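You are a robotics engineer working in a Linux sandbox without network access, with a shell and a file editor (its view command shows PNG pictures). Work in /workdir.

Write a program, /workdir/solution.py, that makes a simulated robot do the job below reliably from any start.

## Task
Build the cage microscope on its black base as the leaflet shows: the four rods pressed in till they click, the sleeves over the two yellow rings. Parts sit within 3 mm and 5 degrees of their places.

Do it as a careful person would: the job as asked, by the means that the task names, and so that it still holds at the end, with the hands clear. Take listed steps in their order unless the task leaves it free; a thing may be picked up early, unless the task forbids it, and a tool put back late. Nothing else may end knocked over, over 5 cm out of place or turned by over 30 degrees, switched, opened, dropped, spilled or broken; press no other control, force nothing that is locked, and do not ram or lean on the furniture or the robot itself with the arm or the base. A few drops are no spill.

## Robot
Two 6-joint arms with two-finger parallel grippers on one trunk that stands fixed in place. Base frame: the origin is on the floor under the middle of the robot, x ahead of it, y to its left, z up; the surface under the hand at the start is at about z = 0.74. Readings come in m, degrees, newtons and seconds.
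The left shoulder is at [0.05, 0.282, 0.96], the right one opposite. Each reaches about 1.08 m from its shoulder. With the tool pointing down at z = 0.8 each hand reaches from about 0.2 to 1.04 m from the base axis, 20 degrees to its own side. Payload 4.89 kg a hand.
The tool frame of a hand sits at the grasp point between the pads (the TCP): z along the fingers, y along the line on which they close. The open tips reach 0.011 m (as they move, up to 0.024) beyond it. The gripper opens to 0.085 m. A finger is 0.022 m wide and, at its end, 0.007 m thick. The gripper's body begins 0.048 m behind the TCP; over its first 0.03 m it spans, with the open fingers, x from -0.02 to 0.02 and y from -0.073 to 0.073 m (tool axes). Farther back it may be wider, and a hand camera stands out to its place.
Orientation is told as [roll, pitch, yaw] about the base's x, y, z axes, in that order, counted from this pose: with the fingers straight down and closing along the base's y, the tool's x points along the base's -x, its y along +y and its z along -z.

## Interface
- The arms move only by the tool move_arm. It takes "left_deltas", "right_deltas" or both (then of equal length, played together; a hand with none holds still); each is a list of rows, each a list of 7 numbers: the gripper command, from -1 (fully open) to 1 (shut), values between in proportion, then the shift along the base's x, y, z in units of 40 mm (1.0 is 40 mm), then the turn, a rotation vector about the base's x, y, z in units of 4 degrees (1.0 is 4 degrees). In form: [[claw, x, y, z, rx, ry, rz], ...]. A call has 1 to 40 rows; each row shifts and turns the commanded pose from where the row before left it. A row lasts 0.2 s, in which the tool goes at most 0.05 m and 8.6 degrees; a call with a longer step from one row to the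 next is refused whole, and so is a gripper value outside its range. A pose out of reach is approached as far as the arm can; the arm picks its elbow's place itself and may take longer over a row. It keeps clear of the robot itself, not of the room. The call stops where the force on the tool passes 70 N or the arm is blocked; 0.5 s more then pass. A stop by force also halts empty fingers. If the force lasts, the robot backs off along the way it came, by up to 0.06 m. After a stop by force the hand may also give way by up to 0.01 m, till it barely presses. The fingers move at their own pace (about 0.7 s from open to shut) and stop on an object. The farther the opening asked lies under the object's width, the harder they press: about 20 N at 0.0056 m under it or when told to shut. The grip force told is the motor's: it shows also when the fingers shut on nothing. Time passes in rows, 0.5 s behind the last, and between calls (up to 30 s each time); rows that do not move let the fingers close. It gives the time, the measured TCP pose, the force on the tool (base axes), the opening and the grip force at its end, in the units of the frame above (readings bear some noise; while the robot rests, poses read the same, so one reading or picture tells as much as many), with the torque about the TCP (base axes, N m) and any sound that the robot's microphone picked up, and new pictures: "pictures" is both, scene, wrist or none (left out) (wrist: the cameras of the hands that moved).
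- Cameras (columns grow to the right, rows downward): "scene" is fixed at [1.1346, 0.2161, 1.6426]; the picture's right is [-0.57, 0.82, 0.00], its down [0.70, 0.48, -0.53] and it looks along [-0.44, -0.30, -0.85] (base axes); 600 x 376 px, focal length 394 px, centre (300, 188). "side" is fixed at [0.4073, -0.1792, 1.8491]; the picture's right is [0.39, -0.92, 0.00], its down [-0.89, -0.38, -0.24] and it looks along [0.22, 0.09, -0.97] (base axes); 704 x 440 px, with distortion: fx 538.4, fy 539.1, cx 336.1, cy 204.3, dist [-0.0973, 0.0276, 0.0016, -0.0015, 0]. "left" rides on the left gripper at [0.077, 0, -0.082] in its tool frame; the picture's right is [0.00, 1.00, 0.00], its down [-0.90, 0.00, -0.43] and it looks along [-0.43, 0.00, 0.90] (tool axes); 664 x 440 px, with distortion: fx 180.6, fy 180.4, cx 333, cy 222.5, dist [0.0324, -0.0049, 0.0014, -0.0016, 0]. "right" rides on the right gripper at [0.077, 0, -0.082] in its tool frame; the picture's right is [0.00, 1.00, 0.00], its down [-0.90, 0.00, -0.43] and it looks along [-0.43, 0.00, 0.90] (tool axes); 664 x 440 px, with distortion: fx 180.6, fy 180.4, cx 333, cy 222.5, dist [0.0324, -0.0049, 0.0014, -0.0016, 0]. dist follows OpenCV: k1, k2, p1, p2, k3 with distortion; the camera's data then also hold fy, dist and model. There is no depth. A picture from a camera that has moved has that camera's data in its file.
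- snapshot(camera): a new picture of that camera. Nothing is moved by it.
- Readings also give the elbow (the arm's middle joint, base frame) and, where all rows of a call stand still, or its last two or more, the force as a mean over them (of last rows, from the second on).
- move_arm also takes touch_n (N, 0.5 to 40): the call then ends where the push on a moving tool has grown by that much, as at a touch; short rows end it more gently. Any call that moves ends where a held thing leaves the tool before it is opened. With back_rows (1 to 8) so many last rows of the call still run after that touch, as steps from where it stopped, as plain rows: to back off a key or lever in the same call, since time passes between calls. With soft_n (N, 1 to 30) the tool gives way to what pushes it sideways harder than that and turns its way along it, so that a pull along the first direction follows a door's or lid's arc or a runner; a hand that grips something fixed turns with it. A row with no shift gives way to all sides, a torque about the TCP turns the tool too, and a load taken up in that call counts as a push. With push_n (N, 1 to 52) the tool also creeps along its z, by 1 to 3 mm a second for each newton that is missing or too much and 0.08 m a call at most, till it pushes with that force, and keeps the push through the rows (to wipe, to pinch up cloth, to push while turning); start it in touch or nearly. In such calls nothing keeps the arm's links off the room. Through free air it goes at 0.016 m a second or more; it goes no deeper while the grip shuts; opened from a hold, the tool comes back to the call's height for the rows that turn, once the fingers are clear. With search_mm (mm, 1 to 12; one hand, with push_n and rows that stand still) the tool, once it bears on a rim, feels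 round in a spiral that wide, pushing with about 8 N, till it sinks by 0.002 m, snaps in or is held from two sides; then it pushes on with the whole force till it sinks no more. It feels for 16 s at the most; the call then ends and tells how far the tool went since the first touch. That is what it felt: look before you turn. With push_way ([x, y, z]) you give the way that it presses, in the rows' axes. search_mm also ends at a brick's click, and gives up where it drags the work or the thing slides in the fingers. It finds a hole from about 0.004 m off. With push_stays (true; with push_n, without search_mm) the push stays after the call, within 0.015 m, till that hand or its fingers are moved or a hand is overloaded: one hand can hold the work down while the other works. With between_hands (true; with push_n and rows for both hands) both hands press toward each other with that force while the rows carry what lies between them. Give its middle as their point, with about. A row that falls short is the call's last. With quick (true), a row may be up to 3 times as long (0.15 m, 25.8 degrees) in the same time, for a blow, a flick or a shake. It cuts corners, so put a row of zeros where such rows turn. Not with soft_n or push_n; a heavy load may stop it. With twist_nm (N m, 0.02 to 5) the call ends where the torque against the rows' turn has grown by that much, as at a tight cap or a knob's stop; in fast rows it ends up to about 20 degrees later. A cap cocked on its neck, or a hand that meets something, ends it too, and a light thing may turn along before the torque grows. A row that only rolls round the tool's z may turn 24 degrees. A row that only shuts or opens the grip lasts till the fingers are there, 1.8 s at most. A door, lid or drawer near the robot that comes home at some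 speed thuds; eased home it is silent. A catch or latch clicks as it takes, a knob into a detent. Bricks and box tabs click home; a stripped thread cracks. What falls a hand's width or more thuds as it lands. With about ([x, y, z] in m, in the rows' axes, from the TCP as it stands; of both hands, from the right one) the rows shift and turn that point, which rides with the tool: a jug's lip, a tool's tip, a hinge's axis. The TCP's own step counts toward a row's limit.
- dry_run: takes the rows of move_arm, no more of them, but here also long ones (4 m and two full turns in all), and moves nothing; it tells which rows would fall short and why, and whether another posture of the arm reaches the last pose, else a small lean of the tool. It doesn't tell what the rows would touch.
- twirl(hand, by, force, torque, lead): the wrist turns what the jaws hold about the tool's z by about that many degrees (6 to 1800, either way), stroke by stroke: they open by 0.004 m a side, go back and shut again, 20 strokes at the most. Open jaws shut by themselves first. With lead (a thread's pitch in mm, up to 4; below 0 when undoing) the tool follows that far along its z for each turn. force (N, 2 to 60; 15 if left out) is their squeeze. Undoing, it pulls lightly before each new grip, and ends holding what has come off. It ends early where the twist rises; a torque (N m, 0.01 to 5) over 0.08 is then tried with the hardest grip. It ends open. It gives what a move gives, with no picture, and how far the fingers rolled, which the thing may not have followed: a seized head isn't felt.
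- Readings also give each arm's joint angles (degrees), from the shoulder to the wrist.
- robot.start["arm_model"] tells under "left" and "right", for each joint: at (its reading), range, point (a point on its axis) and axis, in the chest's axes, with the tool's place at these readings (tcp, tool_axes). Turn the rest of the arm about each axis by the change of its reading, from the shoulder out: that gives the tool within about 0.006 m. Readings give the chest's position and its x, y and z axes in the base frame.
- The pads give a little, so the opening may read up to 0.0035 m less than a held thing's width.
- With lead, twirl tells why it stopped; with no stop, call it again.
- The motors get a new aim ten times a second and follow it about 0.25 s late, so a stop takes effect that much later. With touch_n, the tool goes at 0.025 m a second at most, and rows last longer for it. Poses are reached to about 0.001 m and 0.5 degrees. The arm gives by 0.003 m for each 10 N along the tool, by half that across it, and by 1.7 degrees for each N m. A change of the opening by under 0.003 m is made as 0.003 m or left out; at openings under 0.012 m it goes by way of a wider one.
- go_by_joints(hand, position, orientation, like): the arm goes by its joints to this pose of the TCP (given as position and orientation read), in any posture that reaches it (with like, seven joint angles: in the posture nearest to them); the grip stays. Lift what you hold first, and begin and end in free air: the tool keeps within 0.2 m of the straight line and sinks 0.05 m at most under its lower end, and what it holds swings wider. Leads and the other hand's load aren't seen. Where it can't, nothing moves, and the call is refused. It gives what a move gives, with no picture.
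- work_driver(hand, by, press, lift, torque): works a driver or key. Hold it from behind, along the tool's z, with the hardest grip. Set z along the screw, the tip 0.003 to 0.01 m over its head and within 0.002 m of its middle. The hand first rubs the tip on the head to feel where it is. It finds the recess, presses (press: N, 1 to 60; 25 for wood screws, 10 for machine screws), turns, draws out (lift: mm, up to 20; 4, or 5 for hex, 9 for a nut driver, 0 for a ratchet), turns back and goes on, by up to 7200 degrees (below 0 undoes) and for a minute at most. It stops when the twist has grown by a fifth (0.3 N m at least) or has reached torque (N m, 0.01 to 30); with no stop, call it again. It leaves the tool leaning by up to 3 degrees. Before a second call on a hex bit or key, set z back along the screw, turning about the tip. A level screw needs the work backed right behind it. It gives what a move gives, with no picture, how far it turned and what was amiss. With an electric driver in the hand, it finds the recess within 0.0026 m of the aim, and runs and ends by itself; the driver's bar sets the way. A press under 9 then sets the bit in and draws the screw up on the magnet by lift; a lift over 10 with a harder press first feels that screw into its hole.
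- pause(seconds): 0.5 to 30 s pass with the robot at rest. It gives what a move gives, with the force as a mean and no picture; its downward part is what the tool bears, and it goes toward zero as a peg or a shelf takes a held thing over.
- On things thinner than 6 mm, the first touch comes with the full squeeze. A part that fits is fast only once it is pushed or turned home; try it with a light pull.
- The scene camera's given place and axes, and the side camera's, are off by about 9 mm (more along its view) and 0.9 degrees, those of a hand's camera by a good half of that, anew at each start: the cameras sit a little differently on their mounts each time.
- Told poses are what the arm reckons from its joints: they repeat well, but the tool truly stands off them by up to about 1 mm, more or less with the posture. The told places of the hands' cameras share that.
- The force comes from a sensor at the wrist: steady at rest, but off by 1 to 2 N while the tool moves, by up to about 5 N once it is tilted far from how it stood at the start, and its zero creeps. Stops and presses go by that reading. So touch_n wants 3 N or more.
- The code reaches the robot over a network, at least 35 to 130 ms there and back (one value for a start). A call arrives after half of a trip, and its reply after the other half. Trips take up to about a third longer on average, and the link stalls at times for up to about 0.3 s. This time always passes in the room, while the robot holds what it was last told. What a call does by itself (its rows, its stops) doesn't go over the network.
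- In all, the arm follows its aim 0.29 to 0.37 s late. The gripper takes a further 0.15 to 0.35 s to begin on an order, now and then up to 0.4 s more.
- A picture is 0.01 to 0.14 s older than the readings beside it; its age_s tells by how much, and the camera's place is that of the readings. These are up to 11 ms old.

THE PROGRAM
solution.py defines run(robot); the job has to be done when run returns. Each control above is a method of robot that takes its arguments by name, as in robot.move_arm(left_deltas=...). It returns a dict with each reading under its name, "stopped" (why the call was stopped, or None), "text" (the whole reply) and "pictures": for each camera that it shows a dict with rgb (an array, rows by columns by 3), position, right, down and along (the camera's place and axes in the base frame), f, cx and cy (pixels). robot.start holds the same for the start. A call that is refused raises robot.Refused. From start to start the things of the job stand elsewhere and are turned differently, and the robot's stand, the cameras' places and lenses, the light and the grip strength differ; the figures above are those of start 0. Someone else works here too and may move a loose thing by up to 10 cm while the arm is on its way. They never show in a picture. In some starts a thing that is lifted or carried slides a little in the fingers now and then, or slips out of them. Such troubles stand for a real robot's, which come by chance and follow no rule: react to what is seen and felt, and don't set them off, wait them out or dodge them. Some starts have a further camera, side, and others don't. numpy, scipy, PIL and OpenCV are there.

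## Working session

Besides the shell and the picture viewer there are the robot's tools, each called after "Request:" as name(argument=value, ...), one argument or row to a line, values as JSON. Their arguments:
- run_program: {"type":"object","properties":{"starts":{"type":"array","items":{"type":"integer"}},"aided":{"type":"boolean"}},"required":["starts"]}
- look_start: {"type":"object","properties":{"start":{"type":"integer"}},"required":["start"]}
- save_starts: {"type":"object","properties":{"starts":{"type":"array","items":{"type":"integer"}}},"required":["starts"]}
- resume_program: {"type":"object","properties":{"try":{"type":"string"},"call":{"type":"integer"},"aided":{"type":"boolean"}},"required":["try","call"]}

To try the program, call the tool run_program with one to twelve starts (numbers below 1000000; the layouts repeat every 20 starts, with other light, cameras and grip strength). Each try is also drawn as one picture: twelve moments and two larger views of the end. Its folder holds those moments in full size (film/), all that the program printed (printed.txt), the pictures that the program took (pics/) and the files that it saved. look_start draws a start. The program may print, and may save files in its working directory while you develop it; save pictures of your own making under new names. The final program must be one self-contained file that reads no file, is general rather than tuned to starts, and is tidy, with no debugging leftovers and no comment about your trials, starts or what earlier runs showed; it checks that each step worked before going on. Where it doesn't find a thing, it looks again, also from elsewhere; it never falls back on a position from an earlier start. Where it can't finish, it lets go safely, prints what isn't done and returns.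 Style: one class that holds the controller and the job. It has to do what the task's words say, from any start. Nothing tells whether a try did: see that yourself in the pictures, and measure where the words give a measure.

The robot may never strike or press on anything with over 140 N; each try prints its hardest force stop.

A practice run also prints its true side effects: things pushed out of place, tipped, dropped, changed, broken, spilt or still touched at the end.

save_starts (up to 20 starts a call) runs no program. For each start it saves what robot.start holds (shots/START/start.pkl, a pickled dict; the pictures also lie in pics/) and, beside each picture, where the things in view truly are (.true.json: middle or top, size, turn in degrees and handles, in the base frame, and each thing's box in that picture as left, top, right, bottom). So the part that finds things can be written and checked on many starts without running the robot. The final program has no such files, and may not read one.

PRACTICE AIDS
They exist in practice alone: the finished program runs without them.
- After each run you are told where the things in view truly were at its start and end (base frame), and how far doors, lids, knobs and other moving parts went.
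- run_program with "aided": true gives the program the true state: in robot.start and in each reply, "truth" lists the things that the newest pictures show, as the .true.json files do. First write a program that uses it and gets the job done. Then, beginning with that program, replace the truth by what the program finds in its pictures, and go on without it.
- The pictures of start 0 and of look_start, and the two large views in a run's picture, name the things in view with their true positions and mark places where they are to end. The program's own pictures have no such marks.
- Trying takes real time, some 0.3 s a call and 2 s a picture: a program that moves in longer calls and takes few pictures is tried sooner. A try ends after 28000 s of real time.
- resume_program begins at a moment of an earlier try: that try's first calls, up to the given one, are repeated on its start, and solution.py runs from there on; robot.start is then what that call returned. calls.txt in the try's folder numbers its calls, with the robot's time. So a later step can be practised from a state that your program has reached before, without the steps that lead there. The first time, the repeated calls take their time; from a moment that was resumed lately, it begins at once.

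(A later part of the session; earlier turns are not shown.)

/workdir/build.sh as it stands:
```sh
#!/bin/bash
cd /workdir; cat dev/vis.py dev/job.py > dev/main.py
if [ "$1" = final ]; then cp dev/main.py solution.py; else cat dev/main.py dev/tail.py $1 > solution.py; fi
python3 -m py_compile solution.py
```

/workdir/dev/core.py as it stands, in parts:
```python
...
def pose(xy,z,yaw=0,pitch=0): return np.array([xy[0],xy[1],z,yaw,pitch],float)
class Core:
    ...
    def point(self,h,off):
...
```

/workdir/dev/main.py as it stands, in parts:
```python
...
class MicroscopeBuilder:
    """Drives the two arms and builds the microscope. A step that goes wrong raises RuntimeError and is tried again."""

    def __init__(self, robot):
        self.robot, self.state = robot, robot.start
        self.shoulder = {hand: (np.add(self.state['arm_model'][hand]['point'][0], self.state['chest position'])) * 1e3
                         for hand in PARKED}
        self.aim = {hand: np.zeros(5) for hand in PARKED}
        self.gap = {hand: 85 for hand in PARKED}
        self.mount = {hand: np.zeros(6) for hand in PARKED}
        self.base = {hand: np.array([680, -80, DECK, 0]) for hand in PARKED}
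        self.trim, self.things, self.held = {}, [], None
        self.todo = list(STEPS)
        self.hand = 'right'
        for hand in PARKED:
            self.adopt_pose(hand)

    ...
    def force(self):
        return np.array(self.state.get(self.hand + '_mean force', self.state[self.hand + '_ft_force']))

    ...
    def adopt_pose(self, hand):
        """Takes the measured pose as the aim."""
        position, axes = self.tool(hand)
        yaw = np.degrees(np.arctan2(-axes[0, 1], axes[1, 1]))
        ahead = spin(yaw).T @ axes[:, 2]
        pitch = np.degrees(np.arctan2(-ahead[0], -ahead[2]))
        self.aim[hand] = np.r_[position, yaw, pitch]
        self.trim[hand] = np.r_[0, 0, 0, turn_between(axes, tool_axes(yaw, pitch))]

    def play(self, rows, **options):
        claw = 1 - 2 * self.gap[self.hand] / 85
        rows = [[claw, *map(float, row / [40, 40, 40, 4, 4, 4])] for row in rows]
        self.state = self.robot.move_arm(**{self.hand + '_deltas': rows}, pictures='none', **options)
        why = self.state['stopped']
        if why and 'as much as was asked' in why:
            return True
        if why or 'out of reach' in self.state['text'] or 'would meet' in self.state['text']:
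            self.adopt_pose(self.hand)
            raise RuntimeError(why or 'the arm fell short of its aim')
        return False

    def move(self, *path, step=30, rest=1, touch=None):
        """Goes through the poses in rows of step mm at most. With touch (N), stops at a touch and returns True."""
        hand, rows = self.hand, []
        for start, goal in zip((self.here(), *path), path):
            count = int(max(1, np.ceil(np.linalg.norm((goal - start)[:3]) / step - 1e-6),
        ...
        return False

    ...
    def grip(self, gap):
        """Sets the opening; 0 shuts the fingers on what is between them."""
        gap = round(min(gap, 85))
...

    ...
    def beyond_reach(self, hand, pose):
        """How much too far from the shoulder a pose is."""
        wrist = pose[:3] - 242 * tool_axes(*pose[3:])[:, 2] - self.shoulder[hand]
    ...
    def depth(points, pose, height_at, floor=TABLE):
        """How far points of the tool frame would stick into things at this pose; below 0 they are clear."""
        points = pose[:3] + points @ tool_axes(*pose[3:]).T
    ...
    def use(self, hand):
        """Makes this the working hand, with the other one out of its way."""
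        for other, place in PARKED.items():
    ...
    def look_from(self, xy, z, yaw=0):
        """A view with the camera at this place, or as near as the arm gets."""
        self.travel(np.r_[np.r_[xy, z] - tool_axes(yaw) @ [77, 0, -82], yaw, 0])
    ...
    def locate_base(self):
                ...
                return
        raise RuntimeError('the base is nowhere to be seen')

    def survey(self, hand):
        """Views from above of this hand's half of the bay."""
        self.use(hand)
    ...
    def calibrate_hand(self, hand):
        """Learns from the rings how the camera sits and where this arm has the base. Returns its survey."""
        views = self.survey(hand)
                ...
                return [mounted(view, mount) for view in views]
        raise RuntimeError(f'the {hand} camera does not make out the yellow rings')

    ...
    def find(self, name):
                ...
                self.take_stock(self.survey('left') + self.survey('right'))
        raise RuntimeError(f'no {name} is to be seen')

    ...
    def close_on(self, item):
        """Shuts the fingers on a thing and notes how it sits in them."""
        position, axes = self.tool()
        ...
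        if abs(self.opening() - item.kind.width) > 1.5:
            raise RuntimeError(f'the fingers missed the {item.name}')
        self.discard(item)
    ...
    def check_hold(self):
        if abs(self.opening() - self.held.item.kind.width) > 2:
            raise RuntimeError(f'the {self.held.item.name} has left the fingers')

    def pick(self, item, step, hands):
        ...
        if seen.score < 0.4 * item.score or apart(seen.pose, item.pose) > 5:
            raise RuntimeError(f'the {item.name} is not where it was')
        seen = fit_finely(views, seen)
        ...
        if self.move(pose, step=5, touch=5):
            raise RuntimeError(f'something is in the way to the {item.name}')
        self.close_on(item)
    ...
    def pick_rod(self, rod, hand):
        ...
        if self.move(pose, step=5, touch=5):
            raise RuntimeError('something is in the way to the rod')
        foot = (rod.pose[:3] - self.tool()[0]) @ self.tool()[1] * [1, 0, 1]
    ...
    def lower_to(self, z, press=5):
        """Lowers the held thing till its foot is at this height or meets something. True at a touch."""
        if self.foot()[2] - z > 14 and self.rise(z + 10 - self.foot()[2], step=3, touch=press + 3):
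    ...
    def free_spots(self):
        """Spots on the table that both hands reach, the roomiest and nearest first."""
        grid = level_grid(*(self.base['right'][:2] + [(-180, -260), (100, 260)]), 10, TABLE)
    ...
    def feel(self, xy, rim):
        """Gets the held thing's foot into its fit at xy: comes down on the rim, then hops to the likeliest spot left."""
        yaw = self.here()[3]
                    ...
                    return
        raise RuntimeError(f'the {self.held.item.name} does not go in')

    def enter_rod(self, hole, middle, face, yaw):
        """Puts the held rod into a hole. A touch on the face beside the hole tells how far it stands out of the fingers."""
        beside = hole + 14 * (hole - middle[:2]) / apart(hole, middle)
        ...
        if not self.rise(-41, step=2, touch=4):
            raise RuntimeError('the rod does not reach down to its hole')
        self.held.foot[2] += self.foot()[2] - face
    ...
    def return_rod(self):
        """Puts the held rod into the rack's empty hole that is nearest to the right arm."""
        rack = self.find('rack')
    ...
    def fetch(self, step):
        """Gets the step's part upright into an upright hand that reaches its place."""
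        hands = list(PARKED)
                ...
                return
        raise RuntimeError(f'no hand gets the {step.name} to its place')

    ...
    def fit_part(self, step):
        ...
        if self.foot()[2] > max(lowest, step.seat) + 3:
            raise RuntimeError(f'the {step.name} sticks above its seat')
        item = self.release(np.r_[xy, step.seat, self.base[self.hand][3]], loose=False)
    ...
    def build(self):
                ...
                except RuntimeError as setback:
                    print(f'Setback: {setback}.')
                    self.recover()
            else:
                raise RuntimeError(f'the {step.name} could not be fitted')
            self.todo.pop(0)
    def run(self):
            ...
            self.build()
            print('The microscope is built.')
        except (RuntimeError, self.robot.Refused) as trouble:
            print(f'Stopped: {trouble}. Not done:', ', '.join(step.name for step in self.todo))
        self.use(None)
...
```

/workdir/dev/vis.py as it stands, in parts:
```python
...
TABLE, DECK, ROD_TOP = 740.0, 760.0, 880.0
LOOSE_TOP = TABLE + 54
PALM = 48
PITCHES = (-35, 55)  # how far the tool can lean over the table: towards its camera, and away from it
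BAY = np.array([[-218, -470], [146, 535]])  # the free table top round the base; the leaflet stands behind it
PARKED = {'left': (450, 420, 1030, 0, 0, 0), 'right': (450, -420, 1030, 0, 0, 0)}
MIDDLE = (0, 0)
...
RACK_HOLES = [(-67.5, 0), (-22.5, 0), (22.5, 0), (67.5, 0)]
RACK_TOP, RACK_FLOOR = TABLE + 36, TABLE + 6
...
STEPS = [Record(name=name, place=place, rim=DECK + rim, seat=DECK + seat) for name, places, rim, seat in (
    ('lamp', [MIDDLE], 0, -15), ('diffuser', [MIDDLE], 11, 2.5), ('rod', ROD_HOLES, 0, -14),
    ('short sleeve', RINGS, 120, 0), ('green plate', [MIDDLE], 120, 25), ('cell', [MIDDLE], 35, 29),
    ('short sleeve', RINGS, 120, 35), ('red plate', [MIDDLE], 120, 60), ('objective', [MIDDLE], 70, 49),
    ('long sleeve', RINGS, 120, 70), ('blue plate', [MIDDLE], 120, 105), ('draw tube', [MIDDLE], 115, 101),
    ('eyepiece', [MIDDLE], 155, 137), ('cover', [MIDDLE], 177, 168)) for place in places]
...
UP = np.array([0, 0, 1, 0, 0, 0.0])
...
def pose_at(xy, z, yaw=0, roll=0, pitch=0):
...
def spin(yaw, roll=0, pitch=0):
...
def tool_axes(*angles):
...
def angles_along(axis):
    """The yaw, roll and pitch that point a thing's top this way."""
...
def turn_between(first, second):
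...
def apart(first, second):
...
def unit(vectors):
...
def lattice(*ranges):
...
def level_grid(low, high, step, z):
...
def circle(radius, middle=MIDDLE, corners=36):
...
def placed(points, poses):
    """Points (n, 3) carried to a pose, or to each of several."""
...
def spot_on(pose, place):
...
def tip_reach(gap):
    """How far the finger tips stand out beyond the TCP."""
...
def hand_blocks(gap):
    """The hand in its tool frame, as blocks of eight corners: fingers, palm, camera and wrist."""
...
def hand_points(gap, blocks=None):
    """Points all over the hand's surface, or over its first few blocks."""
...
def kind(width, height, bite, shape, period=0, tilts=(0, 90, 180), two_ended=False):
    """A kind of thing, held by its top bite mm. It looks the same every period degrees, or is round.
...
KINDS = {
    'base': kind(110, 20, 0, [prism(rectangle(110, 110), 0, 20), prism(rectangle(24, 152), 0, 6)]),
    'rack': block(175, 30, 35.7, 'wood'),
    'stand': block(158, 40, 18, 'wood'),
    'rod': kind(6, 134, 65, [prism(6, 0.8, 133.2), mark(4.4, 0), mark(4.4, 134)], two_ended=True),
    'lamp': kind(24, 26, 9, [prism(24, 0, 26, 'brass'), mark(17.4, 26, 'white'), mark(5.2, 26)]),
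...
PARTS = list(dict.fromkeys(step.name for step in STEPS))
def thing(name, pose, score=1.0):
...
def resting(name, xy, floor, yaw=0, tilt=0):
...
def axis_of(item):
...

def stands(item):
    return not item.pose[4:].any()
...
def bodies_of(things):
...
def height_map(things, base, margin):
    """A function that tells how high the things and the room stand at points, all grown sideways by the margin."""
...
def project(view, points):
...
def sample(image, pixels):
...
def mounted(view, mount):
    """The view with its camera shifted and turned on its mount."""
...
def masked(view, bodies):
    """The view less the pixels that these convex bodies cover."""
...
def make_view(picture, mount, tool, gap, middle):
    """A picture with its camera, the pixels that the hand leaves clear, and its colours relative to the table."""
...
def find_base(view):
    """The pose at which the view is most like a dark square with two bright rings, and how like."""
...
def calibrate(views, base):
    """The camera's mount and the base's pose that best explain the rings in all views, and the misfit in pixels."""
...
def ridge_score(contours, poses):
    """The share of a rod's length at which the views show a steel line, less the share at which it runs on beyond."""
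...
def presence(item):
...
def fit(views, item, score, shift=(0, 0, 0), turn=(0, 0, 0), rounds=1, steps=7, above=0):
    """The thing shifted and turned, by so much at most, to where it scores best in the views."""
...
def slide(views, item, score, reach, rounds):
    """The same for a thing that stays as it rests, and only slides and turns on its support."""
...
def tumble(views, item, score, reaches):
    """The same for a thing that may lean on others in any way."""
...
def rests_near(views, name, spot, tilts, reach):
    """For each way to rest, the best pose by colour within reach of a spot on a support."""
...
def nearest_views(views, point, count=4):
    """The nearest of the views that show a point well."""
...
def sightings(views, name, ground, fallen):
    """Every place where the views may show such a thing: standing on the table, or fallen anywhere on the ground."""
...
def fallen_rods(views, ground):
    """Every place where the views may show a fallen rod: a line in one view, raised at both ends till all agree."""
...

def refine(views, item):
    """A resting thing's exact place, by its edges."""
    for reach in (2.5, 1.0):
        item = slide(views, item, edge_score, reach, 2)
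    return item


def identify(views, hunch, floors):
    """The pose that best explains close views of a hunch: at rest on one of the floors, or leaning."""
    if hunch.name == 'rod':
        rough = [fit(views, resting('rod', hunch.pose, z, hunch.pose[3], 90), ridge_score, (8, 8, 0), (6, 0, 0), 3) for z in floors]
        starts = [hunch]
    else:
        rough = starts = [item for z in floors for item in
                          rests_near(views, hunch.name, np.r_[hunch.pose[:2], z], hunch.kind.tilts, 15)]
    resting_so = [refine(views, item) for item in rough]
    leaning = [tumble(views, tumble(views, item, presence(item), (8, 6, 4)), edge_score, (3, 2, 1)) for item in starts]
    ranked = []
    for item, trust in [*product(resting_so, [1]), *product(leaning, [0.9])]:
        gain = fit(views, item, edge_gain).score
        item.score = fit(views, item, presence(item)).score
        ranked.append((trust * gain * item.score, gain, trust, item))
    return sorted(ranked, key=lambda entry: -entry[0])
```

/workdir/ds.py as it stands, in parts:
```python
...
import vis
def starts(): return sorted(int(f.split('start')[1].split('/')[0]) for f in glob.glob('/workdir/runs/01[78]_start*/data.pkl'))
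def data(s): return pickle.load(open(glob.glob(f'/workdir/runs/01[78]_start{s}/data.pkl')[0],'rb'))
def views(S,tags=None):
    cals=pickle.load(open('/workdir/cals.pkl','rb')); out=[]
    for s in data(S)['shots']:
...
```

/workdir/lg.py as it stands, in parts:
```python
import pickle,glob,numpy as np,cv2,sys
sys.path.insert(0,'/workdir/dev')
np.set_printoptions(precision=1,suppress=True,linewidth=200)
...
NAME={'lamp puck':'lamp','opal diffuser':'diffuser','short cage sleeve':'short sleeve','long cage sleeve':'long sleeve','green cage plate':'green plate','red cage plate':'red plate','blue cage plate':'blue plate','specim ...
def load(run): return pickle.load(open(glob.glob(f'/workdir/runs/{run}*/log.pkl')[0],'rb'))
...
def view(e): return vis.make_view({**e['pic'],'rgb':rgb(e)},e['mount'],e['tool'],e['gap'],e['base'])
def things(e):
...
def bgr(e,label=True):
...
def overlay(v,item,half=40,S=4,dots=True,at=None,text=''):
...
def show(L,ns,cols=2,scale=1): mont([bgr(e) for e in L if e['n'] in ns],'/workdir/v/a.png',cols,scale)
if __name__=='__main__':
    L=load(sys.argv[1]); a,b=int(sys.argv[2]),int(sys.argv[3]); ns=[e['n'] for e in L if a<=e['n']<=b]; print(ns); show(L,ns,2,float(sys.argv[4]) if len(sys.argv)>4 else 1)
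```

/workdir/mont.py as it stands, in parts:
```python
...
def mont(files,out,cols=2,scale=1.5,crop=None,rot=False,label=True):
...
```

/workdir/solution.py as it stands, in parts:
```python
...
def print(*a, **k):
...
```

View /workdir/v/a.png

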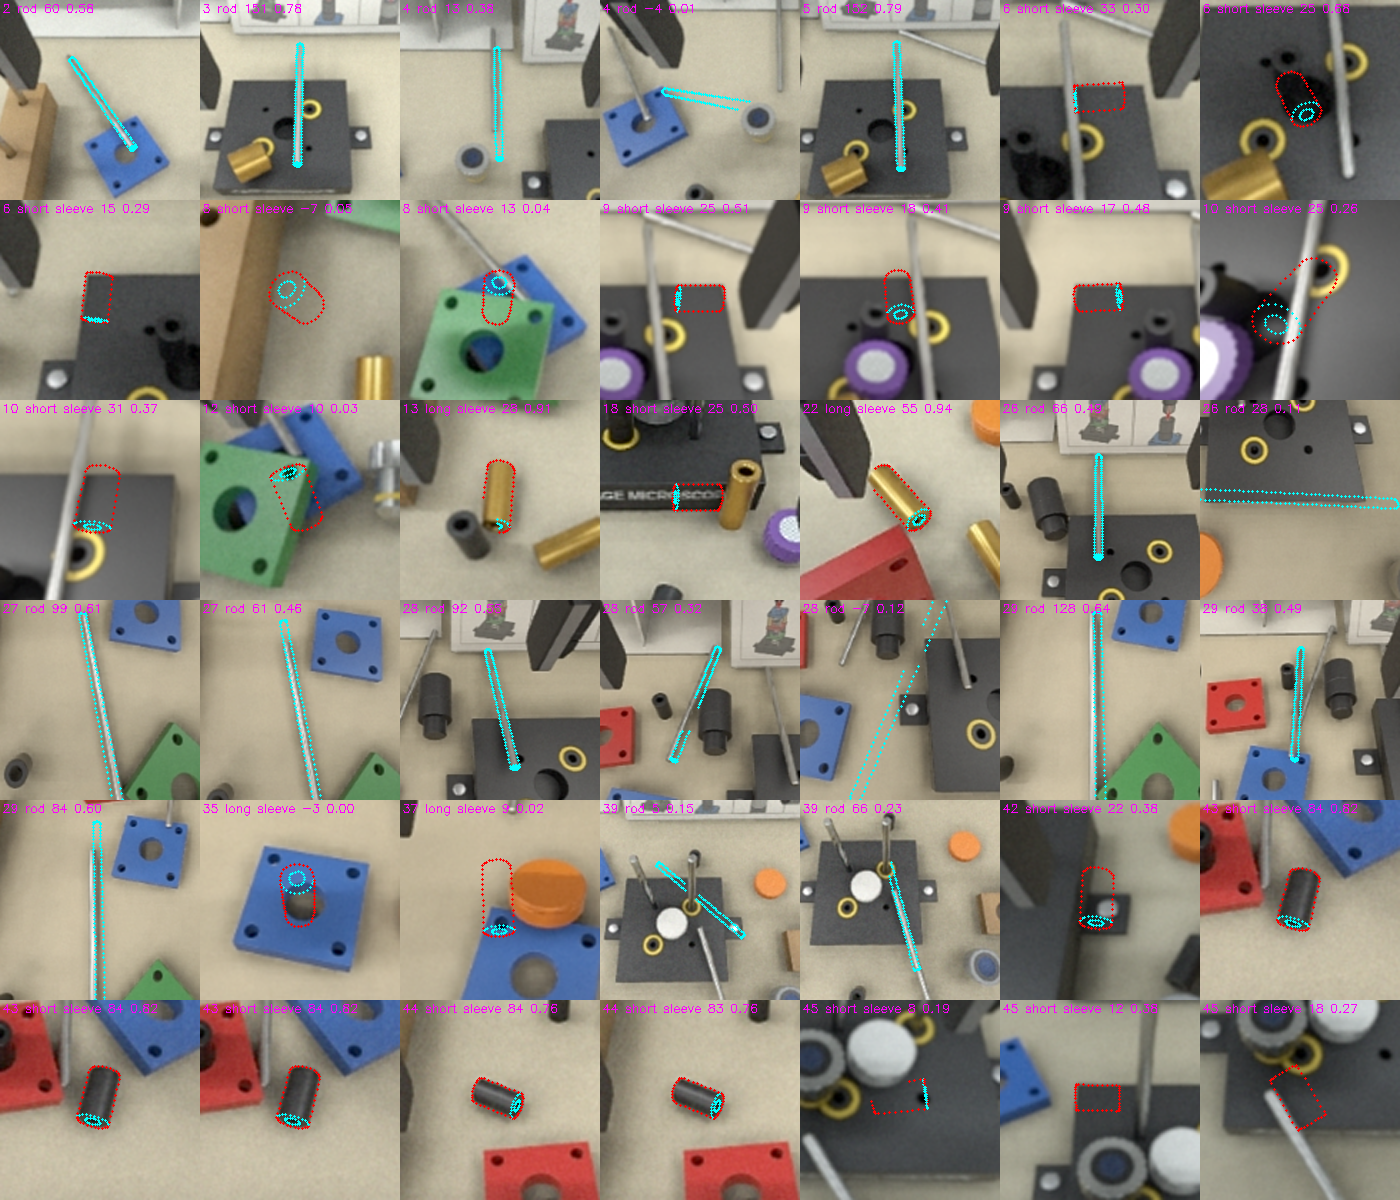

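```bash
cd /workdir && cat runs/021_start20/printed.txt; tail -30 runs/021_start20/solution.py | head -40; ls runs/021_start20 runs/021_start20/pics | head -30; python3 - <<'E'
from lg import *
L=load('021_start20')
print([(e['n'],e['tool'][0].round(),e['held']) for e in L])
mont([cv2.resize(bgr(e,False)[90:330,232:432],None,fx=2,fy=2,interpolation=cv2.INTER_CUBIC) for e in L],'v/a.png',4,1)
E
```

```text
[0.734, -0.0909, 0.8987] [0.2, 0.0, -45.1] 0.006 [-0.2, 1.4, 0.1]
[]
import numpy as np, pickle
def run(robot):
    out=[]
    s=robot.start
    print(s['left_position'],s['left_orientation'],s['left_finger_gap'],s['left_ft_force'])
    for c in ('left','scene'):
        r=robot.snapshot(camera=c); out.append(r['pictures'][c])
    print([t for t in r['truth'] if 'rod' in t['name']])
    pickle.dump(out,open('o.pkl','wb'))
runs/021_start20:
calls.txt
film
film.png
o.pkl
pics
printed.txt
solution.py

runs/021_start20/pics:
204_left.json
204_left.png
205_scene.json
205_scene.pngTraceback (most recent call last):
  File "<stdin>", line 2, in <module>
  File "/workdir/lg.py", line 7, in load
    def load(run): return pickle.load(open(glob.glob(f'/workdir/runs/{run}*/log.pkl')[0],'rb'))
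                                           ~~~~~~~~~~~~~~~~~~~~~~~~~~~~~~~~~~~~~~~~~~^^^
IndexError: list index out of range
```

View /workdir/v/a.png

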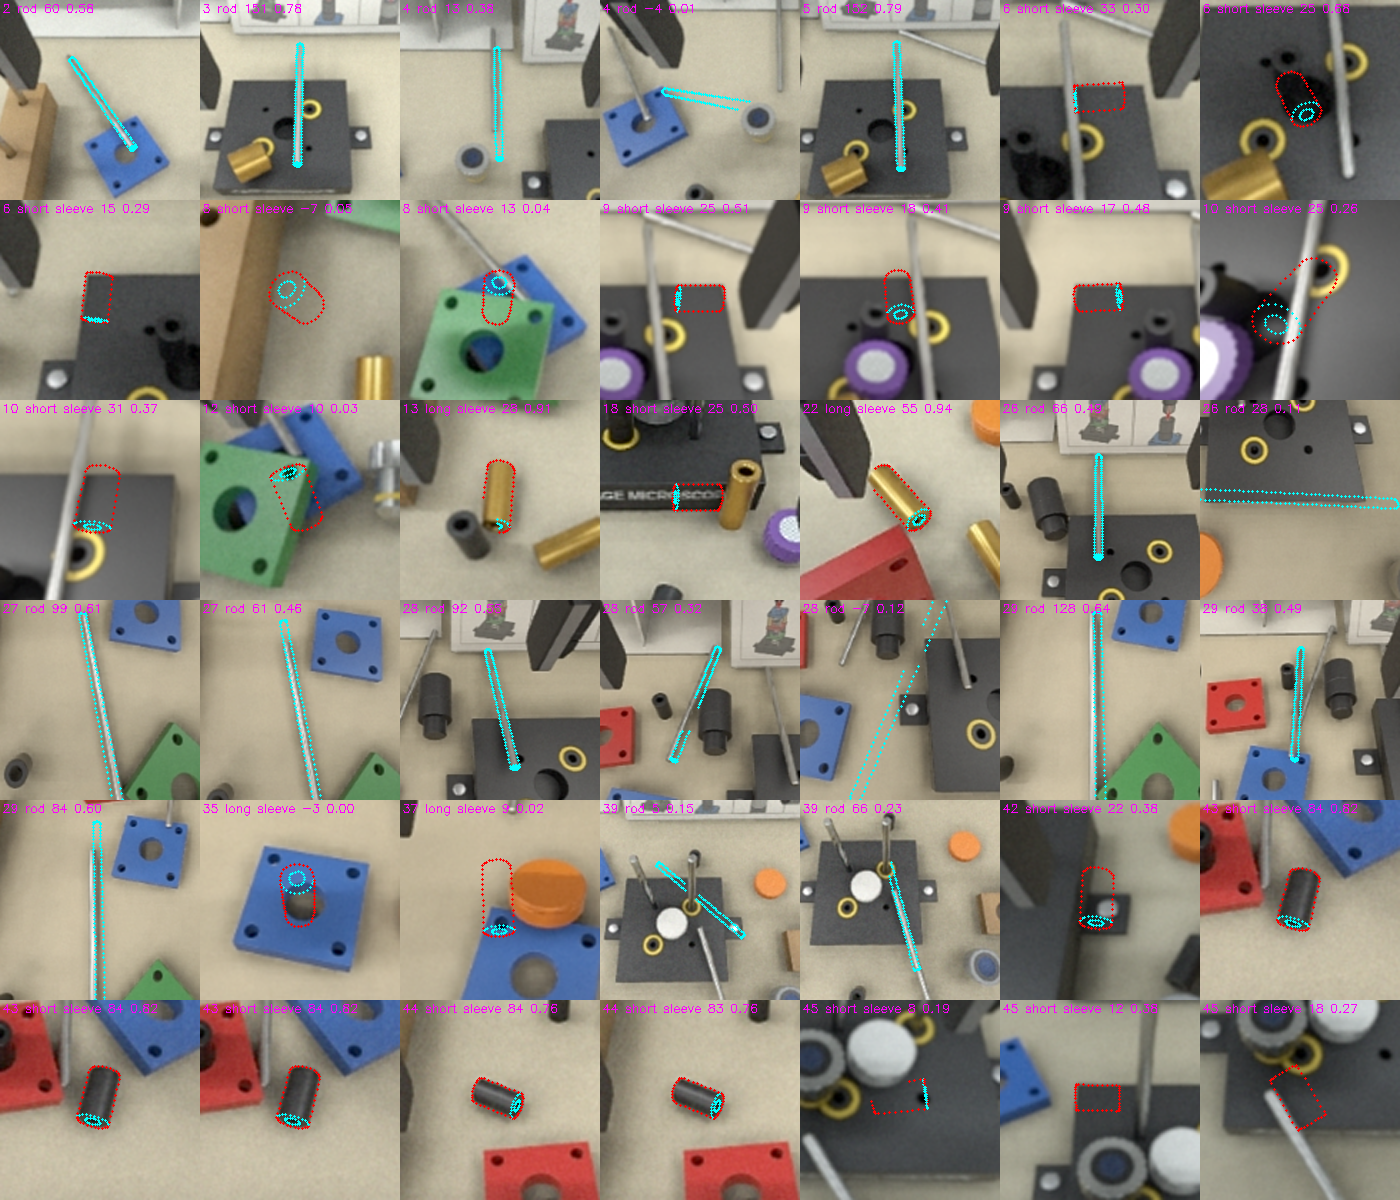

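```bash
cd /workdir && python3 - <<'E'
import cv2
from mont import mont
im=cv2.imread('runs/021_start20/pics/204_left.png')[::-1,::-1]
mont([cv2.resize(im[60:300,252:412],None,fx=2.5,fy=2.5,interpolation=cv2.INTER_CUBIC)],'v/a.png',1,1)
E
```

```text
(no output)
```

View /workdir/v/a.png

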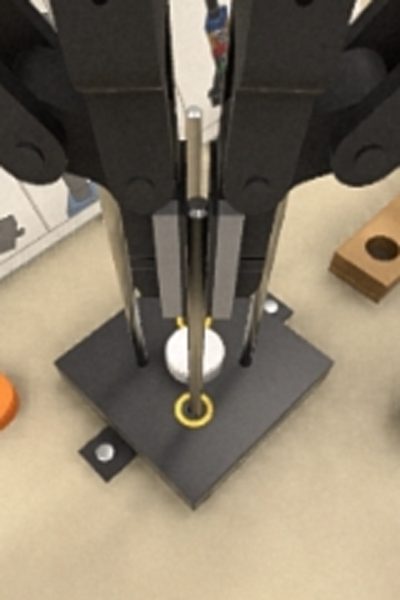

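```bash
cd /workdir && cat > w5.py <<'E'
from lg import *
from vis import *
cv2.setNumThreads(1)
def slide_seen(v,item):
    a=fit([v],item,colour_score,(0,0,14),rounds=2,steps=15)
    b=fit([v],a,edge_score,(0,0,2),rounds=3)
    return item.pose[2]-b.pose[2],a.score
from collections import defaultdict
D=defaultdict(list)
for run in ('019_start21','020_start20','020_start26','020_start27','020_start28','020_start34','020_start37'):
    for e in load(run):
        if e['tag'][-1:]==['measure_slide']:
            name,foot=e['held']; p,ax=e['tool']; f=p+ax@foot; yaw=np.degrees(np.arctan2(-ax[0,1],ax[1,1]))
            it=resting(name,f,f[2],yaw); T=[t for t in e['truth'] if NAME[t['name']]==name]
            t=min(T,key=lambda t:np.linalg.norm(np.array(t['centre'])*1e3-it.pose[:3])) if T else None
            d=(np.array(t['centre'])*1e3-it.pose[:3])@ax if t else np.full(3,99)
            s,sc=slide_seen(view(e),it)
            D[name].append(f"{d.round(1)} t{t and t['tilt']} s{s:.1f}/{sc:.2f}")
for k,v in D.items(): print(k,*v,sep=' | ')
E
export OMP_NUM_THREADS=1 OPENBLAS_NUM_THREADS=1; python3 w5.py
```

```text
lamp | [ 0.9  0.1 -0.2] t0 s1.1/0.16 | [ 0.6  0.3 -0.3] t0 s0.2/0.45 | [-0.7 -0.6 -0.5] t0 s0.2/0.41 | [-0.5 -0.3 -0.2] t180 s-0.5/0.45 | [-0.1  0.2  0.5] t1 s0.2/0.38 | [ 0.5  0.6 -0.3] t1 s0.2/0.40 | [-0.   0.2  0.2] t0 s0.3/0.26
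diffuser | [ 0.1 -0.7 -0.5] t0 s0.0/0.22 | [-0.  -0.6  0.3] t0 s0.0/0.26 | [-0.2 -0.5 -0. ] t0 s0.3/0.21 | [ 0.2 -0.2  0.3] t0 s0.4/0.12 | [ 0.1 -0.2  2.6] t1 s2.7/0.18 | [0.9 0.6 0.7] t1 s1.0/0.29 | [-0.4 -0.2  0.6] t0 s-0.1/0.21
short sleeve | [-0.   0.2  0. ] t0 s1.2/0.64 | [-1.1 -0.1 -0.7] t0 s-0.2/0.67 | [-0.5  0.2 -0.1] t0 s-0.7/0.72 | [-1.1  0.1 -0.4] t0 s-0.3/0.68 | [-0.3  0.2 -0.6] t0 s-0.4/0.74 | [-1.2 -0.3 -0.3] t0 s-0.1/0.72 | [-0.9  0.1  0.1] t0 s-0.7/0.76 | [ 0.2 -0.2  0.2] t0 s-0.1/0.74 | [-0.2  0.4  0.4] t0 s0.5/0.79 | [ 0.5  0.7 -0.2] t0 s-0.3/0.76 | [0.6 0.  0.5] t0 s-0.0/0.75 | [ 0.1 -0.3  0.4] t0 s0.5/0.66 | [ 0.1 -0.4  0.5] t0 s-0.6/0.78 | [0.3 0.  0.2] t0 s-0.3/0.70 | [1.4 1.5 0.4] t0 s0.2/0.63 | [ 0.5  1.3 -0.3] t0 s-0.2/0.65 | [ 2.   1.1 -0.3] t0 s0.3/0.70 | [ 2.   1.4 -0.4] t1 s1.0/0.70
green plate | [ 0.4 -0.1  0.7] t0 s2.4/0.95 | [-0.2 -0.2 -0.6] t0 s-0.4/0.93 | [-0.5 -0.3  0.4] t0 s-0.4/0.81 | [ 0.   0.3 -0.4] t0 s0.3/0.95 | [-0.8  1.8  0.3] t0 s-1.2/0.74
cell | [ 0.3 -0.1 -0.3] t0 s0.7/0.71 | [-0.4 -0.7 -0.1] t0 s0.0/0.88 | [ 0.4 -0.4 -0.4] t1 s0.2/0.87 | [0.2 0.6 0. ] t0 s0.7/0.86 | [0.5 0.2 0.4] t0 s0.2/0.89
red plate | [-1.3 -0.2  0.1] t0 s0.1/0.93 | [ 0.2 -0.4  0.5] t0 s0.6/0.96 | [0.3 0.6 0.6] t0 s0.4/0.95 | [-0.1  1.5  0. ] t0 s-0.6/0.68
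objective | [-0.7 -0.2 -0.3] t0 s-15.6/0.47 | [0.3 0.1 0.5] t1 s-13.5/0.39 | [ 0.2 -0.1 -0.5] t0 s-0.2/0.26 | [ 0.5 -0.   0.2] t0 s-16.1/0.50
long sleeve | [-0.4 -0.2 -0.2] t1 s0.0/0.77 | [-0.6  0.5 -0.3] t0 s-0.8/0.63 | [-0.6 -0.3  0.6] t0 s-0.2/0.74 | [-0.4 -0.1 -0.3] t1 s-1.3/0.72 | [ 0.4  0.8 -0.4] t0 s-0.1/0.76 | [ 0.1 -0.2  0.1] t0 s-0.1/0.72 | [-0.5  0.7  0.1] t0 s-0.8/0.47
blue plate | [-1.3  0.8 -0.2] t0 s-0.1/0.90 | [-1.  -0.4 -0.2] t0 s-0.1/0.84 | [0.3 0.2 0.6] t0 s0.6/0.92
draw tube | [-1.2 -0.3  0.2] t0 s-0.4/0.83 | [-0.5 -0.9 -0.1] t0 s-0.1/0.82 | [0.3 0.8 0.4] t0 s0.4/0.83
eyepiece | [-0.6 -0.1  0.2] t0 s0.6/0.71 | [-0.7 -0.3 -0.1] t0 s-0.1/0.64 | [-0.3  0.6  0.9] t0 s0.1/0.64
cover | [-0.9 -0.4  0.4] t0 s-0.8/0.69 | [-1.2 -0.2  0.3] t0 s-0.5/0.86 | [0.6 0.3 0.1] t0 s0.2/0.82
```

```bash
cd /workdir && cat > w6.py <<'E'
from lg import *
from vis import *
cv2.setNumThreads(1)
np.set_printoptions(precision=2)
from collections import defaultdict
D=defaultdict(list); ims=[]
def rim_scan(v,it,dz):
    top=it.pose[2]+it.kind.height/2-1.5
    out=[]
    for d in dz:
        t=thing(it.name,it.pose+d*UP); out.append(fit([v],t,edge_score,(1,1,0),above=top+d,steps=3).score)
    return np.array(out)
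for run in ('019_start21','020_start26','020_start34','020_start37','020_start28'):
    prev=None
    for e in load(run):
        if e['tag'][-1:]==['check_seated']:
            T=things(e); it=T[-1]; v=masked(view(e),bodies_of([t for t in T if t.name=='rod']))
            dz=np.arange(-12,25,1.0); s=rim_scan(v,it,dz); c=fit([v],it,colour_score,(1,1,0),steps=3).score
            neg=None
            if prev is not None: neg=(rim_scan(prev,it,[0])[0],fit([prev],it,colour_score,(1,1,0),steps=3).score)
            D[e['step'],it.name].append(f"dz{dz[s.argmax()]:.0f} {s[12]:.2f}/{s[16:].max():.2f} c{c:.2f} n{neg and np.round(neg,2)}")
            if run=='020_start26': ims.append(overlay(v,it,50,2,True,text=it.name))
            prev=v
for k,v in D.items(): print(*k,*v,sep=' | ')
mont(ims,'v/a.png',6,1.1)
E
export OMP_NUM_THREADS=1 OPENBLAS_NUM_THREADS=1; python3 w6.py
```

```text
0 | lamp | dz0 0.32/0.25 c0.26 nNone | dz1 0.36/0.27 c0.36 nNone | dz1 0.33/0.27 c0.28 nNone | dz2 0.31/0.29 c0.28 nNone | dz2 0.40/0.33 c0.38 nNone
1 | diffuser | dz3 0.33/0.34 c0.84 n[0.18 0.  ] | dz3 0.38/0.38 c0.85 n[0.18 0.  ] | dz1 0.36/0.28 c0.84 n[0.18 0.  ] | dz4 0.35/0.37 c0.85 n[0.15 0.  ] | dz3 0.42/0.43 c0.84 n[0.15 0.  ]
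6 | short sleeve | dz-12 0.09/0.07 c0.26 n[0.09 0.18] | dz-12 0.09/0.05 c0.24 n[0.09 0.23] | dz-12 0.11/0.07 c0.21 n[0.09 0.15] | dz-12 0.10/0.08 c0.27 n[0.08 0.21] | dz-12 0.13/0.07 c0.32 n[0.1  0.26]
7 | short sleeve | dz-12 0.08/0.13 c0.08 n[ 0.22 -0.02] | dz-12 0.06/0.13 c-0.00 n[0.26 0.09] | dz-12 0.08/0.11 c0.07 n[0.29 0.14] | dz-12 0.07/0.13 c0.03 n[0.26 0.15] | dz-12 0.10/0.17 c0.06 n[0.31 0.13]
8 | green plate | dz2 0.17/0.15 c0.90 n[0.1 0. ] | dz0 0.20/0.16 c0.91 n[0.11 0.  ] | dz-1 0.20/0.15 c0.90 n[0.15 0.  ] | dz0 0.20/0.17 c0.89 n[0.1 0. ] | dz0 0.21/0.18 c0.91 n[0.09 0.  ]
9 | cell | dz2 0.25/0.22 c0.71 n[0.08 0.  ] | dz2 0.29/0.25 c0.82 n[0.1 0. ] | dz1 0.25/0.20 c0.84 n[0.09 0.  ] | dz2 0.25/0.24 c0.68 n[0.11 0.  ]
10 | short sleeve | dz4 0.13/0.14 c0.43 n[0.09 0.09] | dz1 0.16/0.15 c0.40 n[ 0.03 -0.11] | dz5 0.13/0.16 c0.39 n[0.05 0.03] | dz3 0.16/0.17 c0.40 n[0.07 0.03]
11 | short sleeve | dz-6 0.12/0.14 c0.59 n[ 0.09 -0.  ] | dz24 0.12/0.16 c0.64 n[0.09 0.  ] | dz24 0.14/0.17 c0.68 n[0.08 0.  ] | dz23 0.14/0.20 c0.63 n[0.06 0.  ]
12 | red plate | dz-1 0.21/0.17 c0.91 n[0.12 0.  ] | dz-1 0.24/0.12 c0.93 n[0.11 0.  ] | dz0 0.23/0.17 c0.92 n[0.13 0.  ] | dz0 0.24/0.16 c0.92 n[0.11 0.  ]
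13 | objective | dz2 0.29/0.23 c0.45 n[0.09 0.  ] | dz1 0.30/0.22 c0.47 n[0.09 0.  ] | dz1 0.28/0.22 c0.43 n[0.1 0. ] | dz2 0.27/0.25 c0.46 n[0.11 0.  ]
14 | long sleeve | dz-11 0.18/0.16 c0.41 n[0.04 0.  ] | dz-3 0.20/0.19 c0.38 n[0.06 0.  ] | dz-1 0.21/0.21 c0.45 n[0.07 0.  ] | dz-11 0.16/0.16 c0.38 n[0.04 0.  ]
15 | long sleeve | dz20 0.15/0.26 c0.73 n[0.11 0.  ] | dz21 0.15/0.27 c0.56 n[0.1 0. ] | dz19 0.17/0.33 c0.62 n[0.09 0.  ]
16 | blue plate | dz0 0.24/0.18 c0.91 n[0.13 0.  ] | dz0 0.25/0.19 c0.94 n[0.14 0.  ] | dz0 0.25/0.19 c0.94 n[0.16 0.  ]
17 | draw tube | dz1 0.27/0.22 c0.60 n[0.08 0.02] | dz2 0.32/0.23 c0.61 n[0.07 0.11] | dz1 0.30/0.22 c0.58 n[0.08 0.05]
18 | eyepiece | dz-2 0.21/0.17 c0.52 n[0.09 0.08] | dz-1 0.23/0.19 c0.62 n[0.1  0.15] | dz-2 0.20/0.18 c0.59 n[0.08 0.12]
19 | cover | dz-2 0.19/0.16 c0.82 n[0.07 0.  ] | dz2 0.22/0.19 c0.90 n[0.07 0.  ] | dz0 0.22/0.16 c0.90 n[0.08 0.  ]
```

View /workdir/v/a.png

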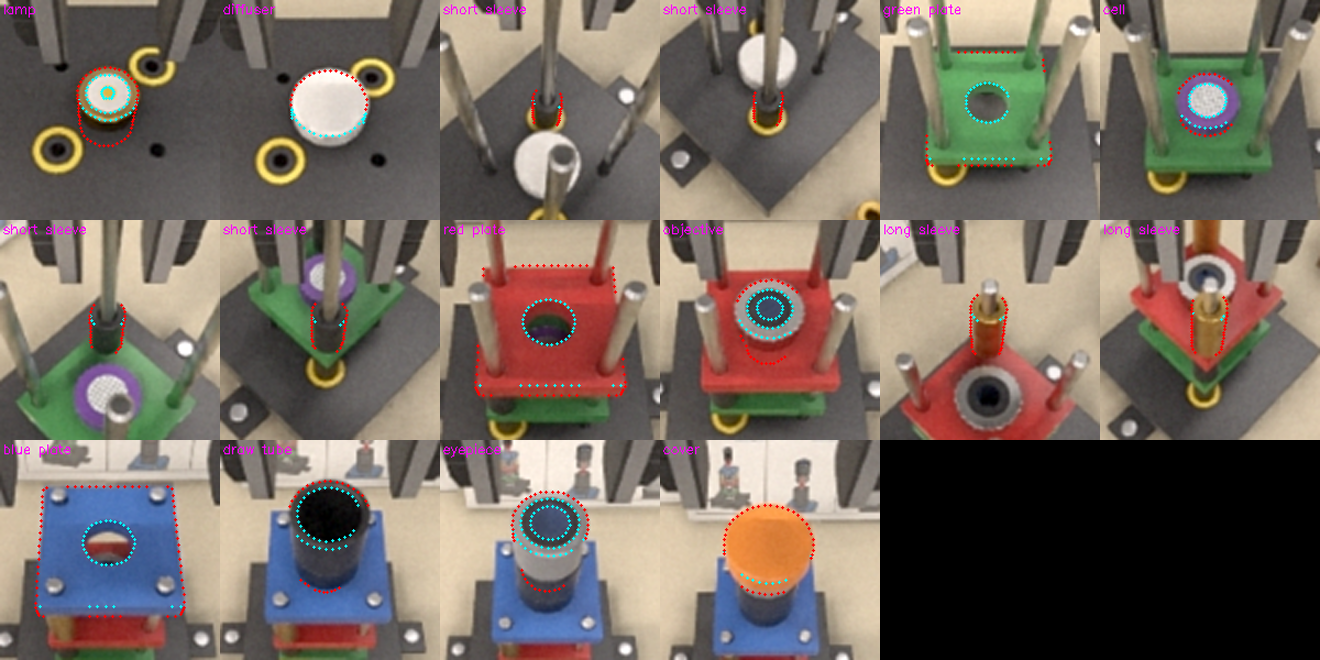

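```bash
cd /workdir && python3 - <<'E'
s=open('dev/vis.py').read()
s=s[:s.index('def refine(views, item):')]
s+='''def refine(views, item):
    """A resting thing's exact place."""
    for reach in (2.5, 1.0):
        item = slide(views, item, ridge_score if item.name == 'rod' else edge_score, reach, 2)
    return item


def identify(views, hunch, floors):
    """The poses that may explain close views of a hunch, the best first: at rest on one of the floors, or leaning."""
    if hunch.name == 'rod':
        poses = hunch.pose + np.outer(np.arange(-45, 46, 3), np.r_[axis_of(hunch), 0, 0, 0])
        hunch = thing('rod', poses[ridge_score([Record(view=view) for view in views], poses).argmax()])
        level = [slide(views, resting('rod', hunch.pose, z, upended(hunch)[3], 90), ridge_score, 6, 3) for z in floors]
        leaning = [tumble(views, hunch, ridge_score, (6, 4, 2, 1))]
    else:
        level = [item for z in floors for item in rests_near(views, hunch.name, np.r_[hunch.pose[:2], z], hunch.kind.tilts, 15)]
        leaning = [tumble(views, tumble(views, item, colour_score, (8, 6, 4)), edge_score, (3, 2, 1)) for item in level]
    found = [refine(views, item) for item in level] + leaning
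    for k, item in enumerate(found):
        item.score = fit(views, item, presence(item)).score
        item.evidence = max(item.score, 0) * fit(views, item, edge_gain).score * (1 if k < len(level) else 0.8)
    return sorted(found, key=lambda item: -item.evidence)


def foot_offset(view, foot, ahead):
    """How far along a level direction a hanging rod's foot is from this point, going by where its line ends."""
    shifts, heights = np.arange(-15, 15, 0.2), np.arange(1, 12)
    edge = foot + np.outer(shifts + 2.5, ahead)[:, None]
    rod, beyond = (sample(view.soft, project(view, edge + np.outer(way * heights, UP[:3]))).mean(1) for way in (1, -1))
    return shifts[np.linalg.norm(rod - beyond, axis=-1).argmax()]
'''
s=s.replace('''def stands(item):''','''def upended(item):
    """A thing's pose, told with no roll if it is round."""
    return item.pose if item.kind.period else np.r_[item.pose[:3], angles_along(axis_of(item))]


def stands(item):''')
open('dev/vis.py','w').write(s)
E
cat > dev/job.py <<'E'


# ---------------------------------------------------------------- ways to hold things

def bearings(item):
    """The thing's pose told in each way that has its y axis about level, so that fingers can close along it."""
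    axes = spin(*upended(item)[3:])
    for turn, flip in product(range(0, 360, item.kind.period or 15), (0, 180) if item.kind.two_ended else (0,)):
        turned = axes @ spin(turn, 0, flip)
        if abs(turned[2, 1]) < 0.6:
            angles = Rotation.from_matrix(turned).as_euler('ZXY', degrees=True).round(3)
            if abs(angles[0]) <= 125 and (abs(angles[2]) < 135 or not item.kind.two_ended):
                yield Record(**{**vars(item), 'pose': np.r_[item.pose[:3], angles]})


def grasp(item, pitch, station=0):
    """The tool's pose for taking a thing by its wide end, or a rod at a station from its middle, clear of its support."""
    width, height, bite = item.kind.width, item.kind.height, item.kind.bite
    if abs(item.pose[5]) < 30:
        station = height / 2 - bite + 8
    elif item.name != 'rod':
        station = max(height / 2 - min(bite, 16) + 4, 14.5 - height / 2)
    angles = (*item.pose[3:5], pitch)
    position = item.pose[:3] + station * axis_of(item) - (tip_reach(width) - 8) * tool_axes(*angles)[:, 2]
    fingers = np.vstack([hand_blocks(gap)[:4].reshape(-1, 3) for gap in (width, width + 11)])
    support = placed(item.kind.corners, item.pose)[:, 2].min() + min(1.5, width / 15)
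    sunk = max(support - position[2] - (fingers @ tool_axes(*angles)[2]).min(), 0)
    return np.r_[position + sunk * spin(*angles[:2])[:, 2], angles]


def purchase(item, pose):
    """What length of the thing's wide end lies between the pads at this pose of the tool."""
    piece, height = item.kind.shape[0], item.kind.height
    line = placed(lattice([0], [0], np.arange(piece.bottom, piece.top, 0.25) - height / 2)[0, 0], item.pose)
    x, _, z = ((line - pose[:3]) @ tool_axes(*pose[3:])).T
    return 0.25 * np.sum((np.abs(x) < 11) & (np.abs(tip_reach(item.kind.width) - 16 - z) < 16))


def best_rest(item, lean):
    """The tilt nearest upright at which a thing held at this lean can be set down, and the tool's pitch for that."""
    for tilt, sign in product(item.kind.tilts, (1, -1)):
        pitch = (sign * tilt - lean + 180) % 360 - 180
        if abs(pitch - np.clip(pitch, *PITCHES)) < 0.5 + 0.16 * tilt:
            return sign * tilt, np.clip(pitch, *PITCHES)
    return 180, 0


# ---------------------------------------------------------------- the robot and its job

class MicroscopeBuilder:
    """Drives the two arms and builds the microscope. A step that goes wrong raises RuntimeError and is tried again."""

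    def __init__(self, robot):
        self.robot, self.state = robot, robot.start
        self.shoulder = {hand: np.add(self.state['arm_model'][hand]['point'][0], self.state['chest position']) * 1e3
                         for hand in PARKED}
        self.gap = {hand: 85 for hand in PARKED}
        self.mount = {hand: np.zeros(6) for hand in PARKED}
        self.base = {hand: pose_at((680, -80), DECK) for hand in PARKED}
        self.aim, self.trim = {}, {}
        self.things, self.decoys, self.tried = [], [], []
        self.held, self.clicked = None, False
        self.todo = list(STEPS)
        self.hand = 'right'
        for hand in PARKED:
            self.adopt_pose(hand)

    # ------------------------------------------------------------ readings and plain moves

    def tool(self, hand=None):
        hand = hand or self.hand
        turn = Rotation.from_euler('xyz', self.state[hand + '_orientation'], degrees=True).as_matrix()
        return np.array(self.state[hand + '_position']) * 1e3, turn * [-1, 1, -1]

    def force(self):
        return np.array(self.state.get(self.hand + '_mean force', self.state[self.hand + '_ft_force']))

    def opening(self):
        return self.state[self.hand + '_finger_gap'] * 1e3

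    def here(self, z=None):
        pose = self.aim[self.hand].copy()
        pose[2] = pose[2] if z is None else z
        return pose

    def adopt_pose(self, hand):
        """Takes the measured pose as the aim."""
        position, axes = self.tool(hand)
        self.aim[hand] = np.r_[position, Rotation.from_matrix(axes * [-1, 1, -1]).as_euler('ZXY', degrees=True)]
        self.trim[hand] = np.zeros(6)

    def play(self, rows, **options):
        """Sends rows of shifts and turns to the working hand. True if they ended at a touch that was asked for."""
        claw = 1 - 2 * self.gap[self.hand] / 85
        rows = [[claw, *map(float, row / [40, 40, 40, 4, 4, 4])] for row in rows]
        self.state = self.robot.move_arm(**{self.hand + '_deltas': rows}, pictures='none', **options)
        why, text = self.state['stopped'], self.state['text']
        self.clicked |= any(line.startswith('heard') and 'snap' in line for line in text.splitlines())
        if why and 'as much as was asked' in why:
            return True
        if why or 'out of reach' in text or 'would meet' in text:
            self.adopt_pose(self.hand)
            raise RuntimeError(why or 'the arm fell short of its aim')
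        return False

    def move(self, *path, step=30, rest=1, touch=None):
        """Goes through the poses in rows of step mm at most. With touch (N), stops at a touch and returns True."""
        hand, rows = self.hand, []
        for start, goal in zip((self.here(), *path), path):
            count = int(max(1, np.ceil(np.linalg.norm((goal - start)[:3]) / step - 1e-6),
                            np.ceil(np.linalg.norm((goal - start)[3:]) / 7)))
            poses = np.linspace(start, goal, count + 1)
            rows += [np.r_[(b - a)[:3], turn_between(tool_axes(*a[3:]), tool_axes(*b[3:]))]
                     for a, b in zip(poses, poses[1:])]
        rows[0], self.trim[hand] = rows[0] + self.trim[hand], np.zeros(6)
        rows += [np.zeros(6)] * (0 if touch else rest)
        self.aim[hand] = np.array(goal, float)
        for first in range(0, len(rows), 40):
            if self.play(rows[first:first + 40], **({'touch_n': touch} if touch else {})):
                way = unit((goal - start)[:3])
                self.aim[hand][:3] += way * ((self.tool()[0] - goal[:3]) @ way)
                return True
        if np.linalg.norm(self.force()) < 1.8:
            position, axes = self.tool()
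            error = np.r_[goal[:3] - position, turn_between(axes, tool_axes(*goal[3:]))]
            scatter = np.repeat([0.5, 0.25], 3)
            self.trim[hand] = np.clip(error - 0.7 * np.clip(error, -scatter, scatter), -1.5, 1.5)
        return False

    def rise(self, by, **options):
        return self.move(self.here() + by * UP, **options)

    def grip(self, gap):
        """Sets the opening; 0 shuts the fingers on what is between them."""
        gap = round(min(gap, 85))
        if gap != self.gap[self.hand]:
            self.gap[self.hand] = gap
            self.play([np.zeros(6)] * 2)

    def look(self):
        picture = self.robot.snapshot(camera=self.hand)['pictures'][self.hand]
        return make_view(picture, self.mount[self.hand], self.tool(), self.opening(), self.base[self.hand])

    # ------------------------------------------------------------ the room, and ways through it

    def beyond_reach(self, hand, pose):
        """How much too far from the shoulder a pose is."""
        wrist = pose[:3] - 242 * tool_axes(*pose[3:])[:, 2] - self.shoulder[hand]
        reach = np.sqrt(max(813 ** 2 - wrist[2] ** 2, 0)) + 100 - 1.2 * np.hypot(*pose[4:])
        return np.linalg.norm(wrist[:2]) - np.hypot(reach, 134)

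    def within_reach(self, pose):
        outward = unit(pose[:2] - self.shoulder[self.hand][:2])
        return np.r_[pose[:2] - outward * max(self.beyond_reach(self.hand, pose), 0), pose[2:]]

    def heights(self, margin, without=None):
        return height_map([item for item in self.things if item is not without], self.base['right'], margin)

    @staticmethod
    def depth(points, pose, height_at, floor=TABLE):
        """How far points of the tool frame would stick into things at this pose; below 0 they are clear."""
        points = pose[:3] + points @ tool_axes(*pose[3:]).T
        return (np.maximum(height_at(points), floor) - points[:, 2]).max()

    def travel(self, goal):
        """Goes to the goal, or as near above it as is clear. What is held is carried low over the table."""
        start, height_at, hand = self.here(), self.heights(10), hand_points(round(self.opening()))

        def lowest(pose):
            if not self.held:
                return pose[2] + self.depth(hand, pose, height_at, LOOSE_TOP) + 12
            leeway = 45 if self.held.item.name == 'rod' else 12
            return pose[2] + max(self.depth(hand, pose, height_at) + 12, self.depth(self.load(), pose, height_at) + leeway)

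        path = np.linspace(start, goal, int(max(apart(start, goal) / 22, np.abs(goal - start)[3:].max() / 6)) + 2)
        needed = np.array([lowest(pose) for pose in path])
        z = np.max([needed, np.r_[needed[1:], 0], np.r_[0, needed[:-1]]], axis=0)
        z = np.maximum(z, min(start[2], goal[2]) if self.held else path[:, 2])
        path[:, 2] = np.minimum(np.maximum.accumulate(z), np.maximum.accumulate(z[::-1])[::-1])
        path = [self.within_reach(pose) for pose in [*path, pose_at(goal, max(goal[2], needed[-1]), *goal[3:])]]
        self.move(*(path if path[0][2] > start[2] else path[1:]), step=25 if self.held else 35)

    def use(self, hand):
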